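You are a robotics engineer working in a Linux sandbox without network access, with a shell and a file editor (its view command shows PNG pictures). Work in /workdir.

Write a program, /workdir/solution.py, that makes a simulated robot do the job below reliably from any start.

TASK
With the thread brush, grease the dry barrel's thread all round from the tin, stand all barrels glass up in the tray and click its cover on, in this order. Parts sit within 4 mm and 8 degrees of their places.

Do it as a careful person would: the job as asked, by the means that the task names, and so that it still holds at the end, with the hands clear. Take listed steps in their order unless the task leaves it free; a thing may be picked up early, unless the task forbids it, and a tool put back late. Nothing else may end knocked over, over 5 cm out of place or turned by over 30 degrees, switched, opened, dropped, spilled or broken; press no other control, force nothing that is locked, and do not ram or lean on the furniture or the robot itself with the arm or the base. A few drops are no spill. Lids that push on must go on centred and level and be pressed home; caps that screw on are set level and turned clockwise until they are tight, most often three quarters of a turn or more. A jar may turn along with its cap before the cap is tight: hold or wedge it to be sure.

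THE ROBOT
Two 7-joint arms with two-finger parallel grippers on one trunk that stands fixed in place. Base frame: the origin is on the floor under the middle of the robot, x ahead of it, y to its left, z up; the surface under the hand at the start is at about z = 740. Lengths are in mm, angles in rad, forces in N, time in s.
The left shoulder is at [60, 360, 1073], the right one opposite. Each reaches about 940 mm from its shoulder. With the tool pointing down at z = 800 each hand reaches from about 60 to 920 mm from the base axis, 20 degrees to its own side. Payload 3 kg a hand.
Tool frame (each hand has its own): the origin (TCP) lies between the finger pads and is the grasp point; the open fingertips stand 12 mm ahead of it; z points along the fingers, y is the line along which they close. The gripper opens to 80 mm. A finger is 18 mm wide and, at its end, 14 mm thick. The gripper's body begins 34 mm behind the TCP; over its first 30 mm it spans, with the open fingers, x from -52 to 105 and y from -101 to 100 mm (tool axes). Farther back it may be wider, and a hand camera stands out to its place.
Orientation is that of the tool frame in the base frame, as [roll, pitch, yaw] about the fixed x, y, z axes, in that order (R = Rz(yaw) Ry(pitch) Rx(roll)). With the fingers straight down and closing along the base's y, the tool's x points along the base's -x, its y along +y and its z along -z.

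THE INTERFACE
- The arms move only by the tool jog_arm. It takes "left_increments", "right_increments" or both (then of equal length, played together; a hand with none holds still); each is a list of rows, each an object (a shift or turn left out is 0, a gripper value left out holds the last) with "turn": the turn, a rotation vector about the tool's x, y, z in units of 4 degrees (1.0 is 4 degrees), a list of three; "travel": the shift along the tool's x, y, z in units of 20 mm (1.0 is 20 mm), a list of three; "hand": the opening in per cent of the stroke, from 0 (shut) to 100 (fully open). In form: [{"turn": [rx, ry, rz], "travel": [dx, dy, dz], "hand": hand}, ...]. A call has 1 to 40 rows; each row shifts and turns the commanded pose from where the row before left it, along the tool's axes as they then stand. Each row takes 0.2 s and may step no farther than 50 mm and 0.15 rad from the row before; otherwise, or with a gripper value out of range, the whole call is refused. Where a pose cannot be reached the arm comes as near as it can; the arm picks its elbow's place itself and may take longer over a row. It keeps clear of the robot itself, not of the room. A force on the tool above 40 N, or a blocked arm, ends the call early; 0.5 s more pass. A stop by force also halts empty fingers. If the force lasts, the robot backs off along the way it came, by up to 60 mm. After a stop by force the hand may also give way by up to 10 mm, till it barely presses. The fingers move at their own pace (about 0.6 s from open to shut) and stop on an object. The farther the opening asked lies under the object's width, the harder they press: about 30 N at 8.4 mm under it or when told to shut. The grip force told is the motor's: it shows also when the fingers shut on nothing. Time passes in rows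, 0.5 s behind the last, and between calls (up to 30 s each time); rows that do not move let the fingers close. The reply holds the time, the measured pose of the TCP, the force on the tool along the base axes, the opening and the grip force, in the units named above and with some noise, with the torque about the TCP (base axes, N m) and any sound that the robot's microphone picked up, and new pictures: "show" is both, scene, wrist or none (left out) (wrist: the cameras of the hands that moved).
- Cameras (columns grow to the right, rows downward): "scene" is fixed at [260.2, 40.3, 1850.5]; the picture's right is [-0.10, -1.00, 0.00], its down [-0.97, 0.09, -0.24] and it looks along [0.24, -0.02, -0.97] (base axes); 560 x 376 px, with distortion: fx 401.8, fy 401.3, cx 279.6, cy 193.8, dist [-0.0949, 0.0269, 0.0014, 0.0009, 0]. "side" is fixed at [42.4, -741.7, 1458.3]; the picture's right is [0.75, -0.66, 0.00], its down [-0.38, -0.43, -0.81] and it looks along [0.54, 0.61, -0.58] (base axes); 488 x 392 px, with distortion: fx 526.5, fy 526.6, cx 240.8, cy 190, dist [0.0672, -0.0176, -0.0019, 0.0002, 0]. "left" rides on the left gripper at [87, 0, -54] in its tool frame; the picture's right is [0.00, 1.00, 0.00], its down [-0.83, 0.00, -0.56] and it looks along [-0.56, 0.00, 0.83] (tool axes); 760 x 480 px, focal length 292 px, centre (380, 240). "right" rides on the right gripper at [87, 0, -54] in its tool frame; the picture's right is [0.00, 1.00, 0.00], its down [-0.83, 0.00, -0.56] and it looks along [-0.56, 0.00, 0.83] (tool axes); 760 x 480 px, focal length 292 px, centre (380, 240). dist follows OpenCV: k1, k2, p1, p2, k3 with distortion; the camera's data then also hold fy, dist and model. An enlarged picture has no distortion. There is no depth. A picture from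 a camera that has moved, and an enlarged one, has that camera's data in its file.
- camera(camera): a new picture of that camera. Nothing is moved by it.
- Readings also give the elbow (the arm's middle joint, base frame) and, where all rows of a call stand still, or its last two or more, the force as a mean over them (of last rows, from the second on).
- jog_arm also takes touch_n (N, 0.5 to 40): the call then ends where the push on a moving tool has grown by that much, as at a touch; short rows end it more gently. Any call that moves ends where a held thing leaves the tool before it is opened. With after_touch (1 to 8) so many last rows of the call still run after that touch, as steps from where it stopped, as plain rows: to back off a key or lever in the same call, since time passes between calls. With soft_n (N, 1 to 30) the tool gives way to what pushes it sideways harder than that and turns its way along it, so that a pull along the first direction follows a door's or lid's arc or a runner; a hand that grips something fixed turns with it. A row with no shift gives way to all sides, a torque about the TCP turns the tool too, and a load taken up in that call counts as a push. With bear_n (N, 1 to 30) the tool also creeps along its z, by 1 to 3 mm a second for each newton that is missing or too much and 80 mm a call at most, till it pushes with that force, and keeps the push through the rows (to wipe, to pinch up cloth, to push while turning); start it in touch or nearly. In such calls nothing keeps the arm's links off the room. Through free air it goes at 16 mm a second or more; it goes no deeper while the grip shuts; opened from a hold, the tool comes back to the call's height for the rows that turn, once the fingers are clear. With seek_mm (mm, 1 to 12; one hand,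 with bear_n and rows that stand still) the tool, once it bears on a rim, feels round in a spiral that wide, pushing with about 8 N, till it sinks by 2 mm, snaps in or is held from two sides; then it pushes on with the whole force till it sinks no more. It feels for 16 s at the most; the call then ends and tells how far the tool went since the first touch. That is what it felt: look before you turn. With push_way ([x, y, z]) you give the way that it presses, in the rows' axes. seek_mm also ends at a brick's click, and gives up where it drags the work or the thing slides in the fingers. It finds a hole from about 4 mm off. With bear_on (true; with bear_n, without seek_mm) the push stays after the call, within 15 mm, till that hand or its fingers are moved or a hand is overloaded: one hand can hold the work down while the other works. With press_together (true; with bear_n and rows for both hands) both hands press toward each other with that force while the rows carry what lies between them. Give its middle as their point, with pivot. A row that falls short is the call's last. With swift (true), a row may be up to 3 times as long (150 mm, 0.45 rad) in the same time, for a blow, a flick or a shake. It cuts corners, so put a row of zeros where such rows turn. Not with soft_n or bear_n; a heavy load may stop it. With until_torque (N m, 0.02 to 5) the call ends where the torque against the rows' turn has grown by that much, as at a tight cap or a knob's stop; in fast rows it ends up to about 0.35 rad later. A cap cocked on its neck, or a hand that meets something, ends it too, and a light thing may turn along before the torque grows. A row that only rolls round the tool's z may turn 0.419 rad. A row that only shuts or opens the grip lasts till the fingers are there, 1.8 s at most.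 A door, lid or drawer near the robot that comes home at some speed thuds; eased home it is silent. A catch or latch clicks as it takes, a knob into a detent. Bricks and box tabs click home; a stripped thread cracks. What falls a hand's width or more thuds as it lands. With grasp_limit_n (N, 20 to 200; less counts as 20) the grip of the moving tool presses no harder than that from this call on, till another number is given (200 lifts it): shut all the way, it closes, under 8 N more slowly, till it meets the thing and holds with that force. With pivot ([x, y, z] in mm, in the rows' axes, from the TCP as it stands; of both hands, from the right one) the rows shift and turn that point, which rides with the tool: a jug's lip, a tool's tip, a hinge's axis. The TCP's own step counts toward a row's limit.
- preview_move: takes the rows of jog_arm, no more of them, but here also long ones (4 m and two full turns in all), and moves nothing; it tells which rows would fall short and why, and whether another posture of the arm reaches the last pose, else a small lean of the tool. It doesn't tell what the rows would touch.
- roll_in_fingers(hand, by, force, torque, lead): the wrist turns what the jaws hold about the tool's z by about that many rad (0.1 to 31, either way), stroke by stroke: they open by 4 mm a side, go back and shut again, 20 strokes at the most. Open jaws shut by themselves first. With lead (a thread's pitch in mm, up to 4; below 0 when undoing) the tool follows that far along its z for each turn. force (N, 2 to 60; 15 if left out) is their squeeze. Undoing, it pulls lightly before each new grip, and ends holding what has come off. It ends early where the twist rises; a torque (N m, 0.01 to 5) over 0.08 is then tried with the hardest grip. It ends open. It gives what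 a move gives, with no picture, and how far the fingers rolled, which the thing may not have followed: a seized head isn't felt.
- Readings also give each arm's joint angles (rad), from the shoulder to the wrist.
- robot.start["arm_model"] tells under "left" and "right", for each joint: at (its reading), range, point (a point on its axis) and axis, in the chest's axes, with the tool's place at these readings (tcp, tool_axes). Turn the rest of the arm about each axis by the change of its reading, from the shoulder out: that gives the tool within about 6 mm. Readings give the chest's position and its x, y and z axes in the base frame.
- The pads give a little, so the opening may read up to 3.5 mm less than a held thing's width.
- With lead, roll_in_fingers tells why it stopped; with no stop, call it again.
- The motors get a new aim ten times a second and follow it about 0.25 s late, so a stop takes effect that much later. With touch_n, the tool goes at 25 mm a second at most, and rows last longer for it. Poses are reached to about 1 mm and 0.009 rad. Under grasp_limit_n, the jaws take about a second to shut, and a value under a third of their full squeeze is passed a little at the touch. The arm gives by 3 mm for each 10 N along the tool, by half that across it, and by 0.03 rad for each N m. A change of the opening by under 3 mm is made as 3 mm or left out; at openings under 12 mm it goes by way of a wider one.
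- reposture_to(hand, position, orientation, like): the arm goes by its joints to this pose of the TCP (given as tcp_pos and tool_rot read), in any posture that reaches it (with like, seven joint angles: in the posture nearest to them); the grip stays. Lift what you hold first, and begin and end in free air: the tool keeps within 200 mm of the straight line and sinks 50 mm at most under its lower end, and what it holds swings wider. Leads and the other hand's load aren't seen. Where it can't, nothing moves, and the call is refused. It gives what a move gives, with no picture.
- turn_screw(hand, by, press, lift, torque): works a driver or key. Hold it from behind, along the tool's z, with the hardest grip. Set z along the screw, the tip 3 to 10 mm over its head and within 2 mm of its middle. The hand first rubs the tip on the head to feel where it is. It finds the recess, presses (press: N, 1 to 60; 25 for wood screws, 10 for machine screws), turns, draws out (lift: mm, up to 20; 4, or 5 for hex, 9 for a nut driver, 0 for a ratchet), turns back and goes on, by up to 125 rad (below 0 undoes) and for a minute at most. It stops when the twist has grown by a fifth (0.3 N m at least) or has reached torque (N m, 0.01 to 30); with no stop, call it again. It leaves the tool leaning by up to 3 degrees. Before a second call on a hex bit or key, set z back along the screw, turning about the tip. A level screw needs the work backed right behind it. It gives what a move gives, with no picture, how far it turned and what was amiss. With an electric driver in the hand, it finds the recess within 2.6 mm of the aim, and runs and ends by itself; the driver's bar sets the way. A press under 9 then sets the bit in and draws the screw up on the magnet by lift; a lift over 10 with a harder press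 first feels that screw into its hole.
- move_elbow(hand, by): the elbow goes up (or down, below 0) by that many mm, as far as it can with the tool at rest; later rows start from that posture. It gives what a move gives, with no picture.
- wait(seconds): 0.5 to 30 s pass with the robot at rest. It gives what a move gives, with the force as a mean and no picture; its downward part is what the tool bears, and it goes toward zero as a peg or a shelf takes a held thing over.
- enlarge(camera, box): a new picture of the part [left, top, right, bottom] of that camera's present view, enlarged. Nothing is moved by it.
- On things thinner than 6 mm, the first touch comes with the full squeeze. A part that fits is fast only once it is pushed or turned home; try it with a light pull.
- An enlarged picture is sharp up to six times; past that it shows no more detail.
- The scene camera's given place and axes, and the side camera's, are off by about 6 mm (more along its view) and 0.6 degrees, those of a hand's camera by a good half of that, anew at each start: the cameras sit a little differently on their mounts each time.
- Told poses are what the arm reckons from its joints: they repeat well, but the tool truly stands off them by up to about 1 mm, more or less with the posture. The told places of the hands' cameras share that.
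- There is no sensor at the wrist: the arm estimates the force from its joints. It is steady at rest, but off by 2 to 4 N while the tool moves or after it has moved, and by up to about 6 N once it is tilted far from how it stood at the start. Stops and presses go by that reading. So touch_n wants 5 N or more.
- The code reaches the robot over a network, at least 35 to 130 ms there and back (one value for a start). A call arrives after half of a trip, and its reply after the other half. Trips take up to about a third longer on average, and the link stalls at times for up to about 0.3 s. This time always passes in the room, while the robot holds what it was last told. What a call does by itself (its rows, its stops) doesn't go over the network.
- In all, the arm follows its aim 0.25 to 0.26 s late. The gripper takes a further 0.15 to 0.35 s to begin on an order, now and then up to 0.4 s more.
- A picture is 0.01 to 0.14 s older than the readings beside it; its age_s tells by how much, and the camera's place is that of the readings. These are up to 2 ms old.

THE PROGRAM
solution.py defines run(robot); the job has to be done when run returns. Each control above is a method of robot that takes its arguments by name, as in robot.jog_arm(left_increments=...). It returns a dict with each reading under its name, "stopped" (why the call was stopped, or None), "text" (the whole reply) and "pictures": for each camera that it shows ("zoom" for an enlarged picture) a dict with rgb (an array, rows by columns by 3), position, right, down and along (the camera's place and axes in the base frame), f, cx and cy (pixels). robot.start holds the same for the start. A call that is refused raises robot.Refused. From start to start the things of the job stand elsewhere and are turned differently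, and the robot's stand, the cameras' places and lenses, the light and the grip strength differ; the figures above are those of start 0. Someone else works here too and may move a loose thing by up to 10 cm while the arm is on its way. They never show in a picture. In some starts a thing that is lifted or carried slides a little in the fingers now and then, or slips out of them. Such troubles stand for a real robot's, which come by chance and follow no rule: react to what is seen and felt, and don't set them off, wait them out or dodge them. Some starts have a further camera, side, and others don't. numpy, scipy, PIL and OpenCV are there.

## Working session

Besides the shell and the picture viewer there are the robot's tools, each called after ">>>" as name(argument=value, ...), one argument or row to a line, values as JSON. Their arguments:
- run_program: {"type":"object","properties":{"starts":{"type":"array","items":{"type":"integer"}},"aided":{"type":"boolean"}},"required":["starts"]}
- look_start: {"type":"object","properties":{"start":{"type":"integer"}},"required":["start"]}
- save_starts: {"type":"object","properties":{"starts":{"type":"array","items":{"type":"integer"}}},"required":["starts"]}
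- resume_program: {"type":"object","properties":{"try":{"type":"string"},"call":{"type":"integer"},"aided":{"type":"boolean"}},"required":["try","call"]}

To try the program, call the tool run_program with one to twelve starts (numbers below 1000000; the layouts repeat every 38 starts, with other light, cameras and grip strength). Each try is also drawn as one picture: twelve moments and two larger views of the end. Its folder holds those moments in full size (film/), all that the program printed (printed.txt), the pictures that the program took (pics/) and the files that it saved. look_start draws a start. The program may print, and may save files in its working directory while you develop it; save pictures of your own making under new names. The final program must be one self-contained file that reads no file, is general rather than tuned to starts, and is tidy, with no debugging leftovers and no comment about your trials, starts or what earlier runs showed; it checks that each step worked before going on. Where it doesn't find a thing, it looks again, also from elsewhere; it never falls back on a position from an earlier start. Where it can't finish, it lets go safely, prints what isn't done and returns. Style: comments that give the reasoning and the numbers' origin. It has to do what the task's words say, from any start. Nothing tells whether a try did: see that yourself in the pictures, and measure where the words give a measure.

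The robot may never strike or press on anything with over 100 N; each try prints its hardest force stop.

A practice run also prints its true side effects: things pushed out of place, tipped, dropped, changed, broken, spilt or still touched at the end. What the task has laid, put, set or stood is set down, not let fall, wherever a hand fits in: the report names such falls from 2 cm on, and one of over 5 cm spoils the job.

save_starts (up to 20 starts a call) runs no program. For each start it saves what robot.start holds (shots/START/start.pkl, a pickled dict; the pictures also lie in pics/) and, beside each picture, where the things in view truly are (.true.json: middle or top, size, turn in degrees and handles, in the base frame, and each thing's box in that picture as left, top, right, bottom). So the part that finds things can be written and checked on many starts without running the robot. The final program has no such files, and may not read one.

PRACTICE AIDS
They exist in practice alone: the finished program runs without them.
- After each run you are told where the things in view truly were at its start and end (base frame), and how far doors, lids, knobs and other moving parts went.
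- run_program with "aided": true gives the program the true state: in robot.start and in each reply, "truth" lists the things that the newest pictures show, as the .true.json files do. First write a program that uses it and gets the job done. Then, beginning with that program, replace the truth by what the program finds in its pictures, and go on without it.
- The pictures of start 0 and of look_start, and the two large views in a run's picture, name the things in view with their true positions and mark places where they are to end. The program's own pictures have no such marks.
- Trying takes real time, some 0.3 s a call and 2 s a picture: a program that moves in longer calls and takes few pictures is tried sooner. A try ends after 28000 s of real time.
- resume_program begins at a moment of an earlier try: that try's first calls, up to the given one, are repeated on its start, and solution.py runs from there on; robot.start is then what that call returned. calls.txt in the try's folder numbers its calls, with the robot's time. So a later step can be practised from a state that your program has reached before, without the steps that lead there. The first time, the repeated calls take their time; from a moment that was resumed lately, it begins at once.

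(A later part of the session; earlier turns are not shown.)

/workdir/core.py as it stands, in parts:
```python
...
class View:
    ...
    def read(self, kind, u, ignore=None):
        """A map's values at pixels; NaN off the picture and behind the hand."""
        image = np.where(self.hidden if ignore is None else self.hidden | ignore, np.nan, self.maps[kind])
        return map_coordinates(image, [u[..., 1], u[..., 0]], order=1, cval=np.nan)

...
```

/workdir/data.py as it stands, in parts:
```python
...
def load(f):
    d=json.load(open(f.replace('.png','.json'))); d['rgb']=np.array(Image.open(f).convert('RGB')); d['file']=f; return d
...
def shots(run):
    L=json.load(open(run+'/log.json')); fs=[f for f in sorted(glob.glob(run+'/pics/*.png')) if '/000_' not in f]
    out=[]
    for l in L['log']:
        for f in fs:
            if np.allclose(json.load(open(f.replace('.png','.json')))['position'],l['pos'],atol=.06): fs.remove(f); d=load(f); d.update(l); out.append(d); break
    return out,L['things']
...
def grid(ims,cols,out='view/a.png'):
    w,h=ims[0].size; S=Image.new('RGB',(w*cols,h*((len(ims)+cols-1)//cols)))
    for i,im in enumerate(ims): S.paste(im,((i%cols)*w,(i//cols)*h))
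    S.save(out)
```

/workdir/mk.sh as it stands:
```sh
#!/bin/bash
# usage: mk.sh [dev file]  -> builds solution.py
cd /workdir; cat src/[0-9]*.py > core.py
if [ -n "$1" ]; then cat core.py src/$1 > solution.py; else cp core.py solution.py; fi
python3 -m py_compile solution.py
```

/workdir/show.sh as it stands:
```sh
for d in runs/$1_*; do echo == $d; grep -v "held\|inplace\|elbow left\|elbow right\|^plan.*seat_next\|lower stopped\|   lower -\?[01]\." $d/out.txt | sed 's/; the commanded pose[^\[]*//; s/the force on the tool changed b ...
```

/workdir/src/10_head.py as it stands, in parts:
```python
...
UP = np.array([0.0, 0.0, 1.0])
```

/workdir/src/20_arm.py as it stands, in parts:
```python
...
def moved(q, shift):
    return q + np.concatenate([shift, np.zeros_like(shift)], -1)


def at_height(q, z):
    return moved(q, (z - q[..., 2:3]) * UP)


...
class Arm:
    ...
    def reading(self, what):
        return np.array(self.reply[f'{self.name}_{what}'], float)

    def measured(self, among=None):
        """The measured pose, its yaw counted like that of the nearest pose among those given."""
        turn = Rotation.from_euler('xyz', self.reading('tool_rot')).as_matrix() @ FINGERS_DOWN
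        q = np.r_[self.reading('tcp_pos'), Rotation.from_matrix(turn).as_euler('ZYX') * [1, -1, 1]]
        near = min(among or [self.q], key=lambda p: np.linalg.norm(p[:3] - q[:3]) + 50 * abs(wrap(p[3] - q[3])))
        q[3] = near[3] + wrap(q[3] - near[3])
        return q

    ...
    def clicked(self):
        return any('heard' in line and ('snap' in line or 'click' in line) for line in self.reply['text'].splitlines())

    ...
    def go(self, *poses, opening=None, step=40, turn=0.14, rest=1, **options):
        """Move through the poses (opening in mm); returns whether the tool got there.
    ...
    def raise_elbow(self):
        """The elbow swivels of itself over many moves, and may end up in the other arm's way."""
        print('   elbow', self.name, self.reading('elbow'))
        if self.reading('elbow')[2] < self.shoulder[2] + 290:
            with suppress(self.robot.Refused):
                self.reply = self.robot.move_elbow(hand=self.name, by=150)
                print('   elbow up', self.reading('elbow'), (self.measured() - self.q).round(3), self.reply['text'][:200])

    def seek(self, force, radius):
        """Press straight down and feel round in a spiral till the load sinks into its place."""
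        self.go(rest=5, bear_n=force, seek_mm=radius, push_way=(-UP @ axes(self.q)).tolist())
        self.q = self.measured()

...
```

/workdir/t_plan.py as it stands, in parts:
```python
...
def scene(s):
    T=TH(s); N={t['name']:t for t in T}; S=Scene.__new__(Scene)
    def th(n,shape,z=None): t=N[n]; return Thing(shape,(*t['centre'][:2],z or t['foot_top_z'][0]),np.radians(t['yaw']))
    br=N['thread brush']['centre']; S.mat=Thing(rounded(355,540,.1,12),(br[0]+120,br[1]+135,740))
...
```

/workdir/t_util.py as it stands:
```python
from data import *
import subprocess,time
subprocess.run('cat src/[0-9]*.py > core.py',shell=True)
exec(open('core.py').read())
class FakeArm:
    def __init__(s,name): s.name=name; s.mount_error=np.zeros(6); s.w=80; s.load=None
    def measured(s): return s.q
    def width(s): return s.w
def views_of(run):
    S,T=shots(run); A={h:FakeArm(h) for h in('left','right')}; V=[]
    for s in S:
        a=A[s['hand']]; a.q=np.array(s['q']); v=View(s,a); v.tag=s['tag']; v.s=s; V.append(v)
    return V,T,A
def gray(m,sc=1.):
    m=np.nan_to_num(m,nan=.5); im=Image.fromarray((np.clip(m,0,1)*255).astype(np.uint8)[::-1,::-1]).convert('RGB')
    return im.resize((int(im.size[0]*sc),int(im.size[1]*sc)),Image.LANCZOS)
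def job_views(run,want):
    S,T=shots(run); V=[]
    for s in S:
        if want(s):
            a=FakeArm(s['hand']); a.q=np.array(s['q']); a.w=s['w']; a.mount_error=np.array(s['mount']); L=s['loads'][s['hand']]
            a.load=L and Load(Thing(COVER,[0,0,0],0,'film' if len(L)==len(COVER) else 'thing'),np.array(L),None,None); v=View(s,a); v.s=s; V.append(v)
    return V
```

```bash
cd /workdir && sh show.sh 038; grep "elbow [lr]" runs/038*/out.txt | paste -sd' '
```

```text
== runs/038_start128
plan 23 t 45 grease 0 left 3.3 [782.4, 3.4, 788.4, -0.6, 0.2] [649.8, 50.7, 788.4, -1.3, 0.2]
plan 35 t 87 grease 0 left 0.1 [650.0, 50.0, 787.0, -1.0, 0.0] [544.0, 186.0, 860.0, 0.0, 0.0]
   tuft [ 0.7  1.  -1.2  2.1] 0.78
   cream 0.5752052995893691
   tuft [-0.7 -0.8  3.9  0.2] 0.75
   cream 0.8140411906772189
   contact -1 9.0 2.6
   contact -1 12.0 3.1
   contact 1 9.5 3.5
   contact 1 13.0 3.5
   tuft [0.1 0.2 6.2 0.2] 0.76
   cream 0.8163612683614095
   contact -1 9.0 3.6
   contact -1 13.0 3.1
   contact 1 11.0 2.7
   contact 1 11.2 3.0
   lower 2.2 [-0.4 -2.7  1.4]
   coat -0.1137763425279215
>>: the thread is not greased all round
   elbow up [ -81.1  457.1 1351. ] [ 0.02  -0.4    0.37  -0.     0.002 -0.001] t: 331.2
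left_tcp_pos: [379.6, 478.9, 1020.3]
left_tool_rot: [-3.141, 0.004, -3.14]
left_wrist_force: [0.1, -0.6, 0.2]
left_moment: [-0.01, -0.01, 0.01]
left_gripper_width: 80.0
left_finger_force: 0.1
plan 160 t 350 grease 0 left 0.1 [649.7, 49.1, 787.0, -1.0, 0.0] [544.0, 184.0, 860.0, 0.0, 0.0]
   elbow up [ -80.1 -463.9 1349.1] [ 0.85   0.08   0.19   0.001 -0.     0.001] t: 420.8
left_tcp_pos: [543.8, 184.2, 860.1]
left_tool_rot: [3.14, 0.0, 0.194]
left_wrist_force: [-0.3, -1.1, 1.4]
left_moment: [0.17, -0.05, 0.01]
left_gripper_width: 0.0
left_finger_force: 20.3
left
   elbow up [ -79.   453.7 1352.8] [ 0.21  -0.47   0.07   0.001 -0.    -0.001] t: 431.9
left_tcp_pos: [380.0, 479.6, 1020.0]
left_tool_rot: [-3.14, 0.0, -3.14]
left_wrist_force: [0.1, 0.2, 1.3]
left_moment: [-0.01, -0.12, 0.0]
left_gripper_width: 32.0
left_finger_force: 0.0
left
   elbow up [ -81.1  458.2 1351.2] [ 0.26  -0.49   0.1   -0.     0.001  0.   ] t: 451.9
left_tcp_pos: [379.7, 479.3, 1020.1]
left_tool_rot: [3.142, 0.002, 3.142]
left_wrist_force: [-0.6, -0.5, 1.0]
left_moment: [-0.04, -0.11, 0.09]
left_gripper_width: 79.7
left_finger_force: 0.0
   elbow up [ -15.9 -261.  1375. ] [-0.24  -0.34   0.14  -0.001  0.    -0.002] t: 471.6
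left_tcp_pos: [379.4, 479.6, 1020.3]
left_tool_rot: [3.142, 0.003, 3.142]
left_wrist_force: [0.6, -0.4, 2.1]
left_moment: [0.04, 0.09, -0.13]
left_gripper_width: 79.7
left_finger_force: 0.0
l
plan 211 t 472 grease 0 left 0.2 [543.6, 182.2, 787.0, -0.9, 0.0] [544.0, 232.0, 860.0, 0.0, 0.0]
   tuft [ 1.5  1.4 -1.1  1.7] 0.77
   cream 0.7915972603691949
   tuft [-1.6 -1.1  5.6  0.4] 0.76
   cream 0.8231026861402724
   contact -1 11.8 2.8
   contact -1 13.0 3.4
   contact 1 11.0 2.6
   contact 1 9.0 2.7
   lower 2.4 [ 0.4 -1.7  0.3]
   elbow up [ -80.1 -464.  1349. ] [ 0.64   0.31  -0.11   0.002 -0.001  0.   ] t: 623.0
left_tcp_pos: [544.5, 232.5, 860.8]
left_tool_rot: [3.14, 0.005, 2.081]
left_wrist_force: [-0.8, -0.9, 0.5]
left_moment: [0.02, -0.22, 0.02]
left_gripper_width: 0.0
left_finger_force: 22.5
le
   elbow up [  -9.9  249.9 1372.9] [ 0.08   0.35  -0.07   0.    -0.002  0.001] t: 631.6
left_tcp_pos: [380.5, 480.0, 1020.7]
left_tool_rot: [3.14, -0.002, -3.141]
left_wrist_force: [0.6, -0.3, 1.1]
left_moment: [0.11, -0.17, 0.08]
left_gripper_width: 32.0
left_finger_force: 0.1

   elbow up [ -79.   457.  1351.9] [ 0.1   -0.95   0.56  -0.    -0.002  0.   ] t: 651.2
left_tcp_pos: [380.1, 478.7, 1020.7]
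left_tool_rot: [3.142, -0.004, -3.141]
left_wrist_force: [-0.9, -0.7, 0.7]
left_moment: [0.11, -0.2, 0.04]
left_gripper_width: 80.0
left_finger_force: 0.0
   elbow up [ -21.1 -271.  1376.9] [ 0.06  -0.25   0.46   0.    -0.001 -0.002] t: 671.4
left_tcp_pos: [380.0, 479.3, 1020.3]
left_tool_rot: [3.142, -0.006, -3.141]
left_wrist_force: [-0.1, -0.3, 0.2]
left_moment: [0.13, -0.14, 0.09]
left_gripper_width: 80.0
left_finger_force: 0.
plan 302 t 671 grease 0 left 0.3 [544.0, 231.8, 787.0, -0.8, 0.0] [544.0, 182.0, 860.0, 0.0, 0.0]
   tuft [ 0.1  0.2 -0.8  1.8] 0.75
   cream 0.8058790100945368
   tuft [-0.9 -0.6  5.2 -0.6] 0.76
   cream 0.8146224286821153
   contact -1 11.0 2.6
   contact -1 13.0 2.9
   contact 1 11.0 2.6
   contact 1 13.0 2.6
   lower 2.2 [-1.  -1.3  0.3]
   elbow up [ -29.  -290.9 1380. ] [-0.1    0.02  -0.18   0.001 -0.001 -0.   ] t: 811.6
left_tcp_pos: [544.0, 182.3, 860.1]
left_tool_rot: [-3.141, -0.002, -2.737]
left_wrist_force: [-0.1, -0.9, 2.1]
left_moment: [0.12, -0.07, 0.06]
left_gripper_width: 0.0
left_finger_force: 22.
   elbow up [ -34.   307.1 1380.9] [-0.07   0.37  -0.23   0.001 -0.001  0.001] t: 820.7
left_tcp_pos: [380.0, 480.3, 1019.7]
left_tool_rot: [3.14, -0.001, -3.14]
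left_wrist_force: [0.3, 1.0, 1.4]
left_moment: [-0.2, -0.05, -0.04]
left_gripper_width: 32.0
left_finger_force: 0.1
l
   elbow up [ -22.   273.  1376.9] [ 0.12  -0.14   0.35  -0.    -0.001  0.004] t: 840.8
left_tcp_pos: [379.7, 479.3, 1020.7]
left_tool_rot: [3.136, 0.0, 3.142]
left_wrist_force: [-0.6, -0.8, 0.7]
left_moment: [0.15, -0.12, 0.01]
left_gripper_width: 79.5
left_finger_force: 0.2
le
plan 385 t 860 grease 0 left 0.2 [544.3, 181.0, 787.0, -0.9, 0.0] [552.0, 230.0, 860.0, 0.0, 0.0]
   coat 0.8910850235654348
plan 406 t 910 grease 0 left 3.1 [544.2, 181.1, 787.0, -0.9, 0.0] [650.0, 40.0, 787.0, -1.0, 0.0]
   elbow up [ -43.1  329.  1380.9] [ 0.66  -0.53   0.29   0.    -0.002  0.   ] t: 1102.0
left_tcp_pos: [380.1, 478.7, 1020.5]
left_tool_rot: [3.141, 0.0, -3.14]
left_wrist_force: [0.4, -0.7, 1.9]
left_moment: [-0.01, 0.0, 0.08]
left_gripper_width: 32.6
left_finger_force: 0.0
lef
plan 563 t 1231 close_tray 0 right 1.0 [826.0, -384.2, 784.1, 0.2, 0.1] [765.2, -158.3, 811.6, 1.3, 0.1]
plan 576 t 1258 close_tray 0 right 1.0 [826.6, -385.6, 784.1, 0.2, 0.1] [764.9, -158.0, 811.6, 1.3, 0.1]
  # 585 close_tray>lay_cover_on stopped in row 11 (right hand): touch[]
   touch 5.1 [1.3 0.  5.1]
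   seek False [ 6.9 -1.4  5. ]
>>: the cover does not go over the tray
   lower 9.0 [-0.2 -1.   1.1]
   elbow up [ -36.  -310.9 1381. ] [-0.11  -0.24   0.33  -0.001 -0.002  0.001] t: 1349.9
left_tcp_pos: [379.9, 479.9, 1019.9]
left_tool_rot: [-3.142, 0.0, -3.138]
left_wrist_force: [0.6, 0.8, 0.3]
left_moment: [-0.18, 0.17, 0.02]
left_gripper_width: 80.0
left_finger_force: 0.0
l
>>: the tray is not to be seen
   elbow up [ -81.1  457.  1350.9] [ 0.09  -0.43   0.26  -0.001  0.001 -0.001] t: 1371.8
left_tcp_pos: [379.6, 479.5, 1020.4]
left_tool_rot: [-3.14, 0.002, -3.141]
left_wrist_force: [0.8, -0.1, 0.3]
left_moment: [0.03, 0.1, -0.03]
left_gripper_width: 80.0
left_finger_force: 0.0

>>: the tray is not to be seen
   elbow up [ -81.   467.  1347.9] [ 0.58  -0.29   0.17  -0.003 -0.001  0.001] t: 1413.5
left_tcp_pos: [381.0, 480.2, 1020.1]
left_tool_rot: [3.14, 0.001, 3.138]
left_wrist_force: [0.7, 0.3, 0.0]
left_moment: [-0.11, -0.04, 0.03]
left_gripper_width: 80.0
left_finger_force: 0.1
l
>>: the tray is not to be seen
   elbow up [ -79.   456.9 1352.1] [ 0.38  -0.4   -0.05  -0.002 -0.001 -0.002] t: 1454.1
left_tcp_pos: [380.1, 479.6, 1019.6]
left_tool_rot: [-3.138, 0.0, 3.14]
left_wrist_force: [0.4, -0.4, 0.8]
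left_moment: [0.06, 0.14, 0.05]
left_gripper_width: 80.0
left_finger_force: 0.1
lef
   elbow up [ -81.  -462.2 1349.9] [-0.14   0.55   0.11   0.    -0.003 -0.001] t: 1474.3
left_tcp_pos: [380.3, 480.7, 1019.3]
left_tool_rot: [-3.14, 0.002, 3.141]
left_wrist_force: [-0.7, 1.4, 1.4]
left_moment: [-0.25, -0.16, 0.02]
left_gripper_width: 80.0
left_finger_force: 0.1
>>: the tray is not to be seen
   elbow up [ -80.   452.1 1352.8] [ 0.06  -0.4    0.17   0.     0.002  0.001] t: 1496.2
left_tcp_pos: [379.5, 478.9, 1020.1]
left_tool_rot: [3.14, 0.003, -3.14]
left_wrist_force: [0.5, -0.4, 0.5]
left_moment: [-0.13, -0.11, 0.07]
left_gripper_width: 80.0
left_finger_force: 0.1

   elbow up [ -32.9 -306.2 1380.8] [ 0.15  -0.83   0.34  -0.001 -0.001  0.003] t: 1516.4
left_tcp_pos: [379.5, 478.9, 1020.1]
left_tool_rot: [3.14, 0.003, -3.14]
left_wrist_force: [-0.6, -0.3, 1.0]
left_moment: [-0.03, -0.12, 0.06]
left_gripper_width: 80.0
left_finger_force: 0.1
>>: the tray is not to be seen
   elbow up [ -78.9  454.  1353.2] [ 0.48  -0.04  -0.07  -0.001  0.002 -0.001] t: 1539.7
left_tcp_pos: [380.2, 480.1, 1019.3]
left_tool_rot: [3.142, 0.002, 3.142]
left_wrist_force: [-0.3, -0.6, 0.1]
left_moment: [0.1, -0.06, -0.05]
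left_gripper_width: 80.0
left_finger_force: 0.0
>>: the tray is not to be seen
   elbow up [ -80.   466.  1348.2] [ 0.19  -0.35   0.07  -0.004  0.001 -0.001] t: 1580.4
left_tcp_pos: [380.4, 480.7, 1019.3]
left_tool_rot: [-3.141, 0.002, 3.138]
left_wrist_force: [1.1, 1.7, 0.5]
left_moment: [-0.16, 0.05, 0.0]
left_gripper_width: 80.0
left_finger_force: 0.0
l
>>: the tray is not to be seen
   elbow up [ -78.7  456.  1352.1] [ 0.47  -0.48   0.46  -0.001 -0.001  0.002] t: 1620.8
left_tcp_pos: [380.4, 479.1, 1020.6]
left_tool_rot: [3.138, 0.0, 3.14]
left_wrist_force: [-0.3, 0.2, 0.7]
left_moment: [-0.06, -0.04, -0.01]
left_gripper_width: 80.0
left_finger_force: 0.0
l
   elbow up [ -16.  -263.1 1375.1] [-0.4   -0.55   0.01   0.001 -0.    -0.003] t: 1641.0
left_tcp_pos: [379.8, 478.9, 1020.6]
left_tool_rot: [3.138, 0.002, 3.14]
left_wrist_force: [-1.8, -0.9, 1.0]
left_moment: [-0.1, -0.22, -0.02]
left_gripper_width: 80.0
left_finger_force: 0.0
>>: the tray is not to be seen
   elbow up [ -79.   455.2 1353. ] [ 0.24  -0.59  -0.08   0.     0.001 -0.   ] t: 1664.1
left_tcp_pos: [380.1, 479.2, 1019.5]
left_tool_rot: [3.142, 0.001, -3.14]
left_wrist_force: [-0.6, -0.9, 1.1]
left_moment: [-0.01, -0.21, 0.03]
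left_gripper_width: 80.0
left_finger_force: 0.
   elbow up [ -14.  -260.9 1375.1] [-0.26  -0.21  -0.32   0.    -0.003 -0.002] t: 1683.6
left_tcp_pos: [379.9, 479.4, 1019.4]
left_tool_rot: [3.142, 0.001, -3.14]
left_wrist_force: [0.6, 0.0, 0.2]
left_moment: [-0.23, -0.16, -0.01]
left_gripper_width: 80.0
left_finger_force: 0.1
>>: the tray is not to be seen
Not done: clicking the cover on
   elbow right [ -57.  -370.1 1378.2]    elbow left [ -54.9  366.9 1379. ]    elbow left [ -15.   261.9 1375. ]    elbow right [ -49.  -343.9 1380.9]    elbow right [ -30.  -293.1 1380. ]    elbow left [  -6.2  239.1 1369. ]    elbow left [ -90.   533.9 1305. ]    elbow right [  -9.9 -254.1 1373.9]    elbow right [ -89.1 -542.  1300. ]    elbow left [ -89.1  532.  1306.8]    elbow left [ -91.   535.1 1304.1]    elbow right [  50.1 -145.9 1319.1]    elbow right [ -88.9 -541.  1300.1]    elbow left [  42.9  155.2 1327. ]    elbow left [ -87.9  534.  1306.1]    elbow right [  56.9 -136.9 1311. ]    elbow right [  14.9 -201.2 1354.9]    elbow left [  45.1  152.9 1326.1]    elbow left [  47.   148.  1320.9]    elbow right [ -15. -258. 1374.]    elbow right [ -14.  -257.  1373.9]    elbow left [ -34.1  306.9 1380.9]    elbow right [ -18.  -267.9 1375.9]    elbow left [ -73.   422.1 1365. ]    elbow right [-1.0000e+00 -2.3300e+02  1.3681e+03]    elbow left [ -82.8  468.  1346. ]    elbow right [  -0.  -226.9 1364.9]    elbow left [ -53.   361.  1378.8]    elbow right [  -3.9 -236.  1368. ]    elbow left [ -10.9  254.8 1373.8]    elbow right [  14.  -204.  1356.1]    elbow left [ -90.1  535.  1304.9]    elbow right [ -22.9 -279.  1377.9]    elbow left [ -88.8  529.9 1309. ]    elbow right [  -2.1 -233.1 1368. ]    elbow left [ -89.1  532.9 1305.9]    elbow right [ -90.  -537.1 1303.1]    elbow left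 [ -90.   530.1 1308.1]    elbow right [  45.1 -155.9 1327. ]    elbow left [ -89.9  531.  1307.1]    elbow right [ -19.9 -272.3 1377. ]    elbow left [ -88.8  529.9 1309.1]    elbow right [-1.000e-01 -2.281e+02  1.366e+03]    elbow left [ -89.  533. 1306.]    elbow right [  41.  -158.9 1328.9]    elbow left [ -89.   531.  1307.9]    elbow right [   9.  -213.1 1359.9]
```

```bash
cd /workdir && sed -i 's/grep -v "held\\|/grep -v "^   held\\|elbow\\|^left\\|^l$\\|^le$\\|^lef$\\|^$\\|contact\\|tuft\\|/' show.sh && python3 - <<'E'
p='src/20_arm.py'; s=open(p).read()
s=s.replace("        print('   elbow', self.name, self.reading('elbow'))\n","").replace("                print('   elbow up', self.reading('elbow'), (self.measured() - self.q).round(3), self.reply['text'][:200])\n","")
open(p,'w').write(s)
import json
L=json.load(open('runs/038_start128/log.json'))['log']
last=None
for l in L:
    for t in l['truth']:
        if 'blister' in t['name']:
            k=(t['centre'],t['yaw'],t['tilt'],t['foot_top_z'])
            if k!=last: print(l['n'],l['tag'][-30:],k); last=k
E
grep "left the tool" runs/038_start128/out.txt | cut -c1-100; grep "^58[3-9] \|^59[0-3] " runs/038_start128/drift.txt; cat t4.py | head -30
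```

```text
6 survey ([765.0, -156.0, 763.0], 72.0, 0, [752.0, 774.0])
525 seat_next>take_barrel ([765.0, -157.0, 763.0], 72.0, 0, [752.0, 774.0])
565 ose_tray>take_cover>look_round ([765.0, -156.0, 763.0], 72.0, 0, [752.0, 774.0])
595 survey ([802.0, -244.0, 758.0], 32.0, 4, [740.0, 776.0])
  # 177 grease>measure_brush>roll_to stopped in row 10 (left hand): the held thing left the tool; th
Starting over from a fresh look: the left arm did not get there (stopped in row 10 (left hand): the 
  # 268 grease>load_brush>measure_brush>roll_to stopped in row 5 (left hand): the held thing left th
Starting over from a fresh look: the left arm did not get there (stopped in row 5 (left hand): the h
  # 357 grease>coat_is_whole>roll_to stopped in row 3 (left hand): the held thing left the tool; the
Starting over from a fresh look: the left arm did not get there (stopped in row 3 (left hand): the h
584 r lay_cover_on [0.6 0.3 0.6] [-4.  2.  2.] [-1.  -0.9 -0.2] 21.1
585 r lay_cover_on [1.3 0.  7.1] [-4.  2.  2.] [-1.  -2.3  0.3] 21.1
586 r lay_cover_on [ 1.7 -0.4 -0. ] [ 1.  2. -1.] [-0.5  2.5  8. ] 21.1
587 r travel [-0.2 -2.7 -4.5] [ 1. -5. -2.] [-1.3 -0.7  0.3] 21.0
588 r lower [-0.4 -0.6 -1.5] [ 3. -5. -2.] [-0.4 -1.6  0. ] 21.0
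589 r lower [ 0.5 -0.6 10.5] [ 3. -3. -2.] [-0.2 -1.   1.1] 21.0
590 r release [ 0.  0. -0.] [0. 0. 0.] [-0.3 -1.4  0.9] 30.9
591 r release [-0.9 -0.4 -0.3] [0. 0. 0.] [-0.1 -1.  -0.7] 30.9
592 r travel [-0.3  1.8 -1.8] [-7.  7.  4.] [-0.3 -0.5  0.3] 30.9
593 r park [-0.8  1.1 -0.6] [-7. -0.  0.] [-0.9 -1.4 -0.9] 30.9
from t_util import *
import sys
ims=[]
for run in sorted(sum([glob.glob(f'runs/{p}_*') for p in sys.argv[1:]],[])):
  V=job_views(run,lambda s:s['tag'].endswith('coat_is_whole'))
  for k in range(len(V)//5):
    W=V[len(V)%5+5*k:][:5]; foot=np.array(W[0].s['qs']['left'][:3])-35*UP
    for v in W: g=cv2.GaussianBlur(v.s['rgb'][...,1].astype(float),(0,0),.7)+1; v.maps['gb']=g*(1-v.maps['cream']); v.maps['g']=g
    def patches(kind,shift):
        return np.array([[[mean(v.sample(kind,side_points(v,foot+shift,UP,row+np.arange(0,5,.25),a+np.linspace(-.15,.15,7))[0]),0,0.) for a in(-.48,-.16,.16,.48)] for row in(6.5,13.5)] for v in W])
    lift=max(range(-4,4),key=lambda l:patches('gb',l*UP).mean()); B=patches('gb',lift*UP); G=patches('g',lift*UP)
    R=B/np.median(B,axis=(1,2),keepdims=True); R2=R/np.median(R,0); Q=B/G
    print(run[5:],'lift',lift,'B',np.median(B,axis=(1,2)).round(),'relview',R.min().round(2),'relpos',R2.min().round(2),'rows',np.median(R,axis=(0,2)),'ratio',Q.min().round(3),np.median(Q).round(3),(Q.min()/np.median(Q)).round(2))
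    ims.append(Image.fromarray(np.hstack([np.clip(cv2.GaussianBlur(np.nan_to_num(v.sample('gb',side_points(v,foot,UP,np.arange(25,0,-.5),np.linspace(-.9,.9,40))[0])).reshape(50,40),(0,0),1)/np.median(B)*150,0,255) for v in W]).astype(np.uint8)).resize((400,100)).convert('RGB'))
grid(ims,3)
```

View /workdir/runs/038_start128/film.png

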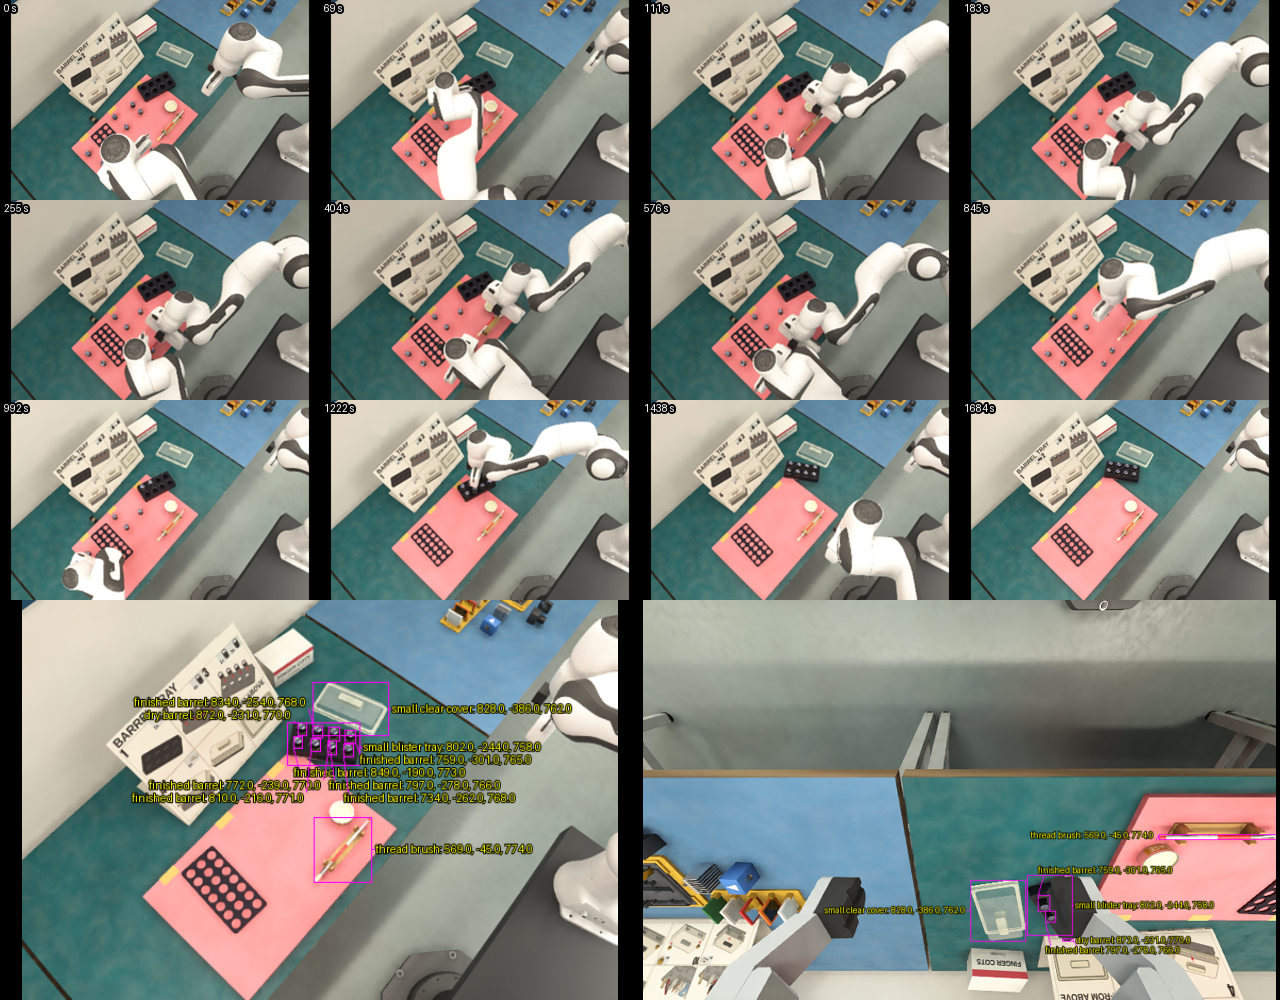

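```bash
cd /workdir && python3 - <<'E'
import json,numpy as np
np.set_printoptions(suppress=True,precision=2)
L=json.load(open('runs/038_start128/log.json'))['log']
for l in L:
    if 565<=l['n']<=590:
        print(l['n'],l['tag'][-22:],np.array(l['q']),[(t['name'][6:11],t['centre'],t['yaw'],t['tilt']) for t in l['truth'] if 'small' in t['name']], np.array(l['mount']) if l['n']==565 else '')
E
grep "^57[7-9] \|^58[0-4] " runs/038_start128/drift.txt; grep "held 58\|inplace" runs/038_start128/out.txt | tail -3; grep "^58[5-8]" runs/038_start128/calls.txt | cut -c1-200
```

```text
565 >take_cover>look_round [ 750.3  -109.4   941.7    -1.27    0.      0.  ] [('blist', [765.0, -156.0, 763.0], 72.0, 0), ('clear', [827.0, -385.0, 762.0], -167.0, 0)] [ 1.47 -3.02  0.31 -0.29 -0.07  0.14]
567 >take_cover>look_round [ 717.5  -172.8   942.      0.3    -0.01   -0.01] [('blist', [765.0, -156.0, 763.0], 72.0, 0), ('clear', [827.0, -385.0, 762.0], -167.0, 0)] 
569 >take_cover>look_round [ 773.2  -207.7   942.3     1.73    0.      0.  ] [('blist', [765.0, -156.0, 763.0], 72.0, 0), ('clear', [827.0, -385.0, 762.0], -167.0, 0)] 
571 >take_cover>look_round [ 826.6  -333.7   929.7    -1.57    0.      0.  ] [('blist', [765.0, -156.0, 763.0], 72.0, 0), ('clear', [827.0, -385.0, 762.0], -167.0, 0)] 
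573 >take_cover>look_round [ 776.3  -383.3   929.9    -0.01    0.      0.  ] [('blist', [765.0, -156.0, 763.0], 72.0, 0), ('clear', [827.0, -385.0, 762.0], -167.0, 0)] 
575 >take_cover>look_round [ 819.3  -434.1   929.7     1.42   -0.      0.  ] [('blist', [765.0, -156.0, 763.0], 72.0, 0), ('clear', [827.0, -385.0, 762.0], -167.0, 0)] 
578 close_tray>take_cover [ 826.7  -385.6   841.9     0.22    0.09    0.  ] [('blist', [765.0, -156.0, 763.0], 72.0, 0), ('clear', [827.0, -385.0, 762.0], -167.0, 0)] 
583 ay_cover_on>check_tray [ 765.3  -158.2   857.1     1.25    0.09    0.  ] [('blist', [765.0, -156.0, 763.0], 72.0, 0), ('clear', [766.0, -158.0, 831.0], -108.0, 0)] 
577 r travel [ 0.1 -0.  -0.1] [-6. -0.  2.] [-0.8 -1.3  0.7] 37.4
579 r take [-0.2  0.2 -0.1] [-5. -0.  2.] [-0.9 -0.4  0.5] 37.4
580 r take [ 0. -0. -0.] [4. 1. 1.] [-0.5 -0.6  0.8] 21.4
581 r take [ 0.4 -0.2 -0.5] [4. 1. 2.] [-1.3 -2.1  0. ] 21.4
582 r travel [ 0.4 -0.2  0.1] [-4.  2.  2.] [-0.6 -2.3 -0.2] 21.1
584 r lay_cover_on [0.6 0.3 0.6] [-4.  2.  2.] [-1.  -0.9 -0.2] 21.1
   inplace film 1.0 0.4
   held 583 small cle [-0.5 -0.6 -5.1] tilt 0
   inplace thing 1.0 0.3
585 1277.7 s jog_arm
586 1294.8 s jog_arm
587 1297.9 s jog_arm
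588 1300.5 s jog_arm
```

```bash
cd /workdir && cat > t9.py <<'E'
import json,glob,sys,numpy as np,re
np.set_printoptions(suppress=True,precision=1,floatmode='fixed')
for d in sorted(sum([glob.glob(f'runs/{p}_*') for p in sys.argv[1:]],[])):
    try: L=json.load(open(d+'/log.json'))['log']
    except: continue
    T=[l.strip() for l in open(d+'/out.txt') if l.startswith('   touch')]
    for l in L:
        if 'close_tray' in l['tag'] and l['tag'].endswith('check_tray'):
            c,t=([t for t in l['truth'] if k in t['name']][0] for k in('clear','blister'))
            e=np.array(c['centre'][:2])-t['centre'][:2]; a=np.radians(t['yaw']); R=np.array([[np.cos(a),np.sin(a)],[-np.sin(a),np.cos(a)]])
            print(d[5:],'xy',e,'own',R@e,'yaw',(c['yaw']-t['yaw']+90)%180-90,'tilt',c['tilt'],l['hand'],np.array(l['q'][3:5]),T[:1])
E
python3 t9.py 029 030 031 032 033 036 037 038
```

```text
031_start105 xy [-1.0  1.0] own [-1.1 -0.8] yaw 0.0 tilt 1 right [ 1.7 -0.1] ['touch True [ 0.2 -0.6  0.3]']
031_start111 xy [0.0 0.0] own [0.0 0.0] yaw 0.0 tilt 0 right [ 1.5 -0.1] ['touch True [ 0.9 -0.4  0.4]']
031_start76 xy [-2.0  0.0] own [-0.0 -2.0] yaw 0.0 tilt 1 right [ 1.6 -0.2] ['touch True [0.7 0.6 0.5]']
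031_start82 xy [ 0.0 -2.0] own [ 2.0 -0.1] yaw 0.0 tilt 0 right [ 1.6 -0.1] ['touch True [ 0.7 -0.4  1.1]']
031_start85 xy [1.0 1.0] own [-1.0  1.0] yaw 0.0 tilt 0 right [ 1.6 -0.1] ['touch True [ 0.7 -0.   1.1]']
031_start90 xy [-1.0  0.0] own [-0.3  0.9] yaw 0.0 tilt 0 right [1.2 0.1] ['touch True [0.4 0.3 0.6]']
031_start91 xy [1.0 1.0] own [1.3 0.6] yaw 0.0 tilt 0 right [0.3 0.1] ['touch True [0.5 0.1 0.3]']
031_start92 xy [0.0 0.0] own [0.0 0.0] yaw 0.0 tilt 1 right [ 1.6 -0.1] ['touch True [ 0.2 -0.5  0.5]']
031_start93 xy [1.0 0.0] own [-1.0 -0.2] yaw 0.0 tilt 0 right [-0.2 -0.1] ['touch False [0.4 0.2 1.5]']
031_start96 xy [1.0 0.0] own [-0.0  1.0] yaw 1.0 tilt 0 right [-1.6 -0.7] ['touch True [ 0.3 -0.3  0.7]']
031_start98 xy [1.0 0.0] own [-0.1  1.0] yaw 0.0 tilt 1 right [ 1.5 -0.1] ['touch True [ 0.7  0.3 -0. ]']
036_start43 xy [0.0 2.0] own [1.0 1.7] yaw 0.0 tilt 0 right [0.5 0.2] ['touch 7.2 [-0.4  1.   7.2]']
037_start47 xy [0.0 2.0] own [-2.0 -0.0] yaw 0.0 tilt 1 right [ 1.6 -0.1] ['touch 14.7 [ 0.9 -0.7 14.7]']
037_start53 xy [ 2.0 -1.0] own [ 1.6 -1.6] yaw 0.0 tilt 0 right [0.3 0.1] ['touch 14.4 [ 0.4  0.4 14.4]']
038_start128 xy [ 1.0 -2.0] own [-1.6 -1.6] yaw 0.0 tilt 0 right [1.3 0.1] ['touch 5.1 [1.3 0.  5.1]']
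```

```bash
cd /workdir && cat > src/dev_cov.py <<'E'

def run(robot):
    arm=Arm(robot,'right'); put=arm.q.copy(); put[:3]=[764.9,-158.0,811.6]
    def st(tag):
        r=robot.camera(camera='right')
        print(tag,(arm.measured()-put)[:3].round(1),arm.reading('wrist_force'),arm.reading('moment'),[(t['centre'],t['yaw'],t['tilt']) for t in r['truth'] if 'small' in t['name']],arm.reply['stopped'] and arm.reply['stopped'][:90],arm.clicked())
    st('start')
    arm.go(moved(put,-2*UP),step=2,touch_n=8); st('touch')
    arm.seek(25,6); st('seek')
    for z in (15,30,45,60):
        arm.go(at_height(arm.q,put[2]+z)); st('up')
E
./mk.sh dev_cov.py
```

```text
(no output)
```

>>> resume_program(
  try="038_start128",
  call=584,
  aided=true,
)

```text
start 128: the program ran to its end; ended at 1300 s after 13 calls; force stops 0; side effects: tu cover is still touched; picture: runs/039_start128/film.png
truly, at the start (base frame, mm): thread brush middle [570.0, -45.0, 774.0], turned 90.0 degrees; dry barrel middle [783.0, 4.0, 770.0], turned -127.0 degrees; small blister tray middle [765.0, -156.0, 763.0], turned 72.0 degrees; finished barrel middle [684.0, 304.0, 770.0], turned 161.0 degrees; finished barrel middle [885.0, 187.0, 752.0], turned -88.0 degrees; finished barrel middle [770.0, 320.0, 770.0], turned 149.0 degrees; finished barrel middle [555.0, 112.0, 770.0], turned -171.0 degrees; finished barrel middle [727.0, 6.0, 770.0], turned -150.0 degrees; finished barrel middle [724.0, 109.0, 770.0], turned -35.0 degrees; finished barrel middle [804.0, 110.0, 770.0], turned -140.0 degrees; small clear cover middle [827.0, -385.0, 762.0], turned -167.0 degrees; lot hole plate middle [725.0, 215.0, 754.0], turned -94.0 degrees; grease tin middle [634.0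, -117.0, 762.0], turned -93.0 degrees
truly, at the end (base frame, mm): thread brush middle [569.0, -45.0, 774.0], turned 90.0 degrees; dry barrel middle [815.0, -103.0, 774.0], turned -139.0 degrees; small blister tray middle [771.0, -160.0, 763.0], turned 72.0 degrees; finished barrel middle [771.0, -90.0, 774.0], turned -160.0 degrees; finished barrel middle [787.0, -188.0, 774.0], turned 53.0 degrees; finished barrel middle [729.0, -215.0, 774.0], turned 126.0 degrees; finished barrel middle [801.0, -146.0, 774.0], turned 162.0 degrees; finished barrel middle [743.0, -173.0, 774.0], turned -164.0 degrees; finished barrel middle [758.0, -132.0, 774.0], turned -44.0 degrees; finished barrel middle [772.0, -230.0, 774.0], turned 173.0 degrees; small clear cover middle [771.0, -161.0, 845.0], turned -108.0 degrees; grease tin middle [634.0, -117.0, 762.0], turned -93.0 degrees; tray leaflet middle [1025.0, -41.0, 873.0], turned -85.0 degrees; sealed finger cot pack middle [1075.0, -380.0, 775.0], turned -97.0 degrees; lot hole plate middle [725.0, 215.0, 754.0], turned -94.0 degrees
start [ 0.7  0.5 16.4] [-1.  -0.9 -0.2] [ 0.2  -0.11 -0.04] [([765.0, -156.0, 763.0], 72.0, 0), ([766.0, -157.0, 801.0], -108.0, 0)] None False
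touch [1.  0.6 5.3] [-0.5 -1.2  0.7] [ 0.18 -0.1  -0.01] [([766.0, -157.0, 763.0], 72.0, 0), ([766.0, -157.0, 791.0], -108.0, 0)] stopped in row 10 (right hand): the force on the tool changed by as much as was asked; the False
seek [ 6.9 -0.1  4.9] [-0.5  3.4  8.7] [ 0.19  0.19 -0.04] [([772.0, -157.0, 763.0], 72.0, 0), ([772.0, -157.0, 791.0], -108.0, 0)] None False
up [ 6.5 -3.2 10. ] [-0.8 -0.9 -0.1] [ 0.16 -0.06 -0.03] [([771.0, -160.0, 763.0], 72.0, 0), ([771.0, -161.0, 796.0], -108.0, 0)] None False
up [ 6.2 -3.1 28.9] [-1.5 -0.6 -0.7] [ 0.23 -0.11 -0.04] [([771.0, -160.0, 763.0], 72.0, 0), ([771.0, -160.0, 814.0], -108.0, 0)] None False
up [ 6.2 -3.3 45.1] [-2.1 -1.3  0.2] [ 0.25 -0.16  0.01] [([771.0, -160.0, 763.0], 72.0, 0), ([772.0, -161.0, 831.0], -108.0, 0)] None False
up [ 6.4 -3.4 59.5] [ 0.  -1.2  0.3] [ 0.29 -0.08  0.05] [([771.0, -160.0, 763.0], 72.0, 0), ([771.0, -161.0, 845.0], -108.0, 0)] None False
```

```bash
cd /workdir && cat > t6.py <<'E'
from data import *
import sys
ims=[]
for r in sys.argv[1:]:
    S,_=shots('runs/'+r)
    S=[s for s in S if s['tag'].endswith('coat_is_whole')]
    print([s['n'] for s in S])
    ims+=[Image.fromarray(s['rgb']).resize((240,240)) for s in S]
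grid(ims,5)
E
python3 t6.py 038_start128; grep "held.*dry" runs/038_start128/out.txt | head -12
```

```text
[123, 125, 127, 129, 131, 356, 395, 397, 399, 401, 403]
   held 51 dry barre [-0.5  0.1 -0.3] tilt 0
   held 53 dry barre [ 0.3 -0.4 -0.1] tilt 0
   held 61 dry barre [ 0.4  0.  -0.1] tilt 0
   held 63 dry barre [-0.3  0.3  0. ] tilt 0
   held 92 dry barre [ 0.  -0.1  0. ] tilt 0
   held 94 dry barre [-0.1  0.7  0.8] tilt 0
   held 176 dry barre [-0.5  0.7  0.5] tilt 1
   held 227 dry barre [-0.3  0.3 -0.2] tilt 0
   held 229 dry barre [ 0.1  0.  -0. ] tilt 0
   held 237 dry barre [-1.   0.1  0. ] tilt 0
   held 239 dry barre [-0.3  0.1  0.7] tilt 0
   held 267 dry barre [ 0.4  0.3 -0.2] tilt 0
```

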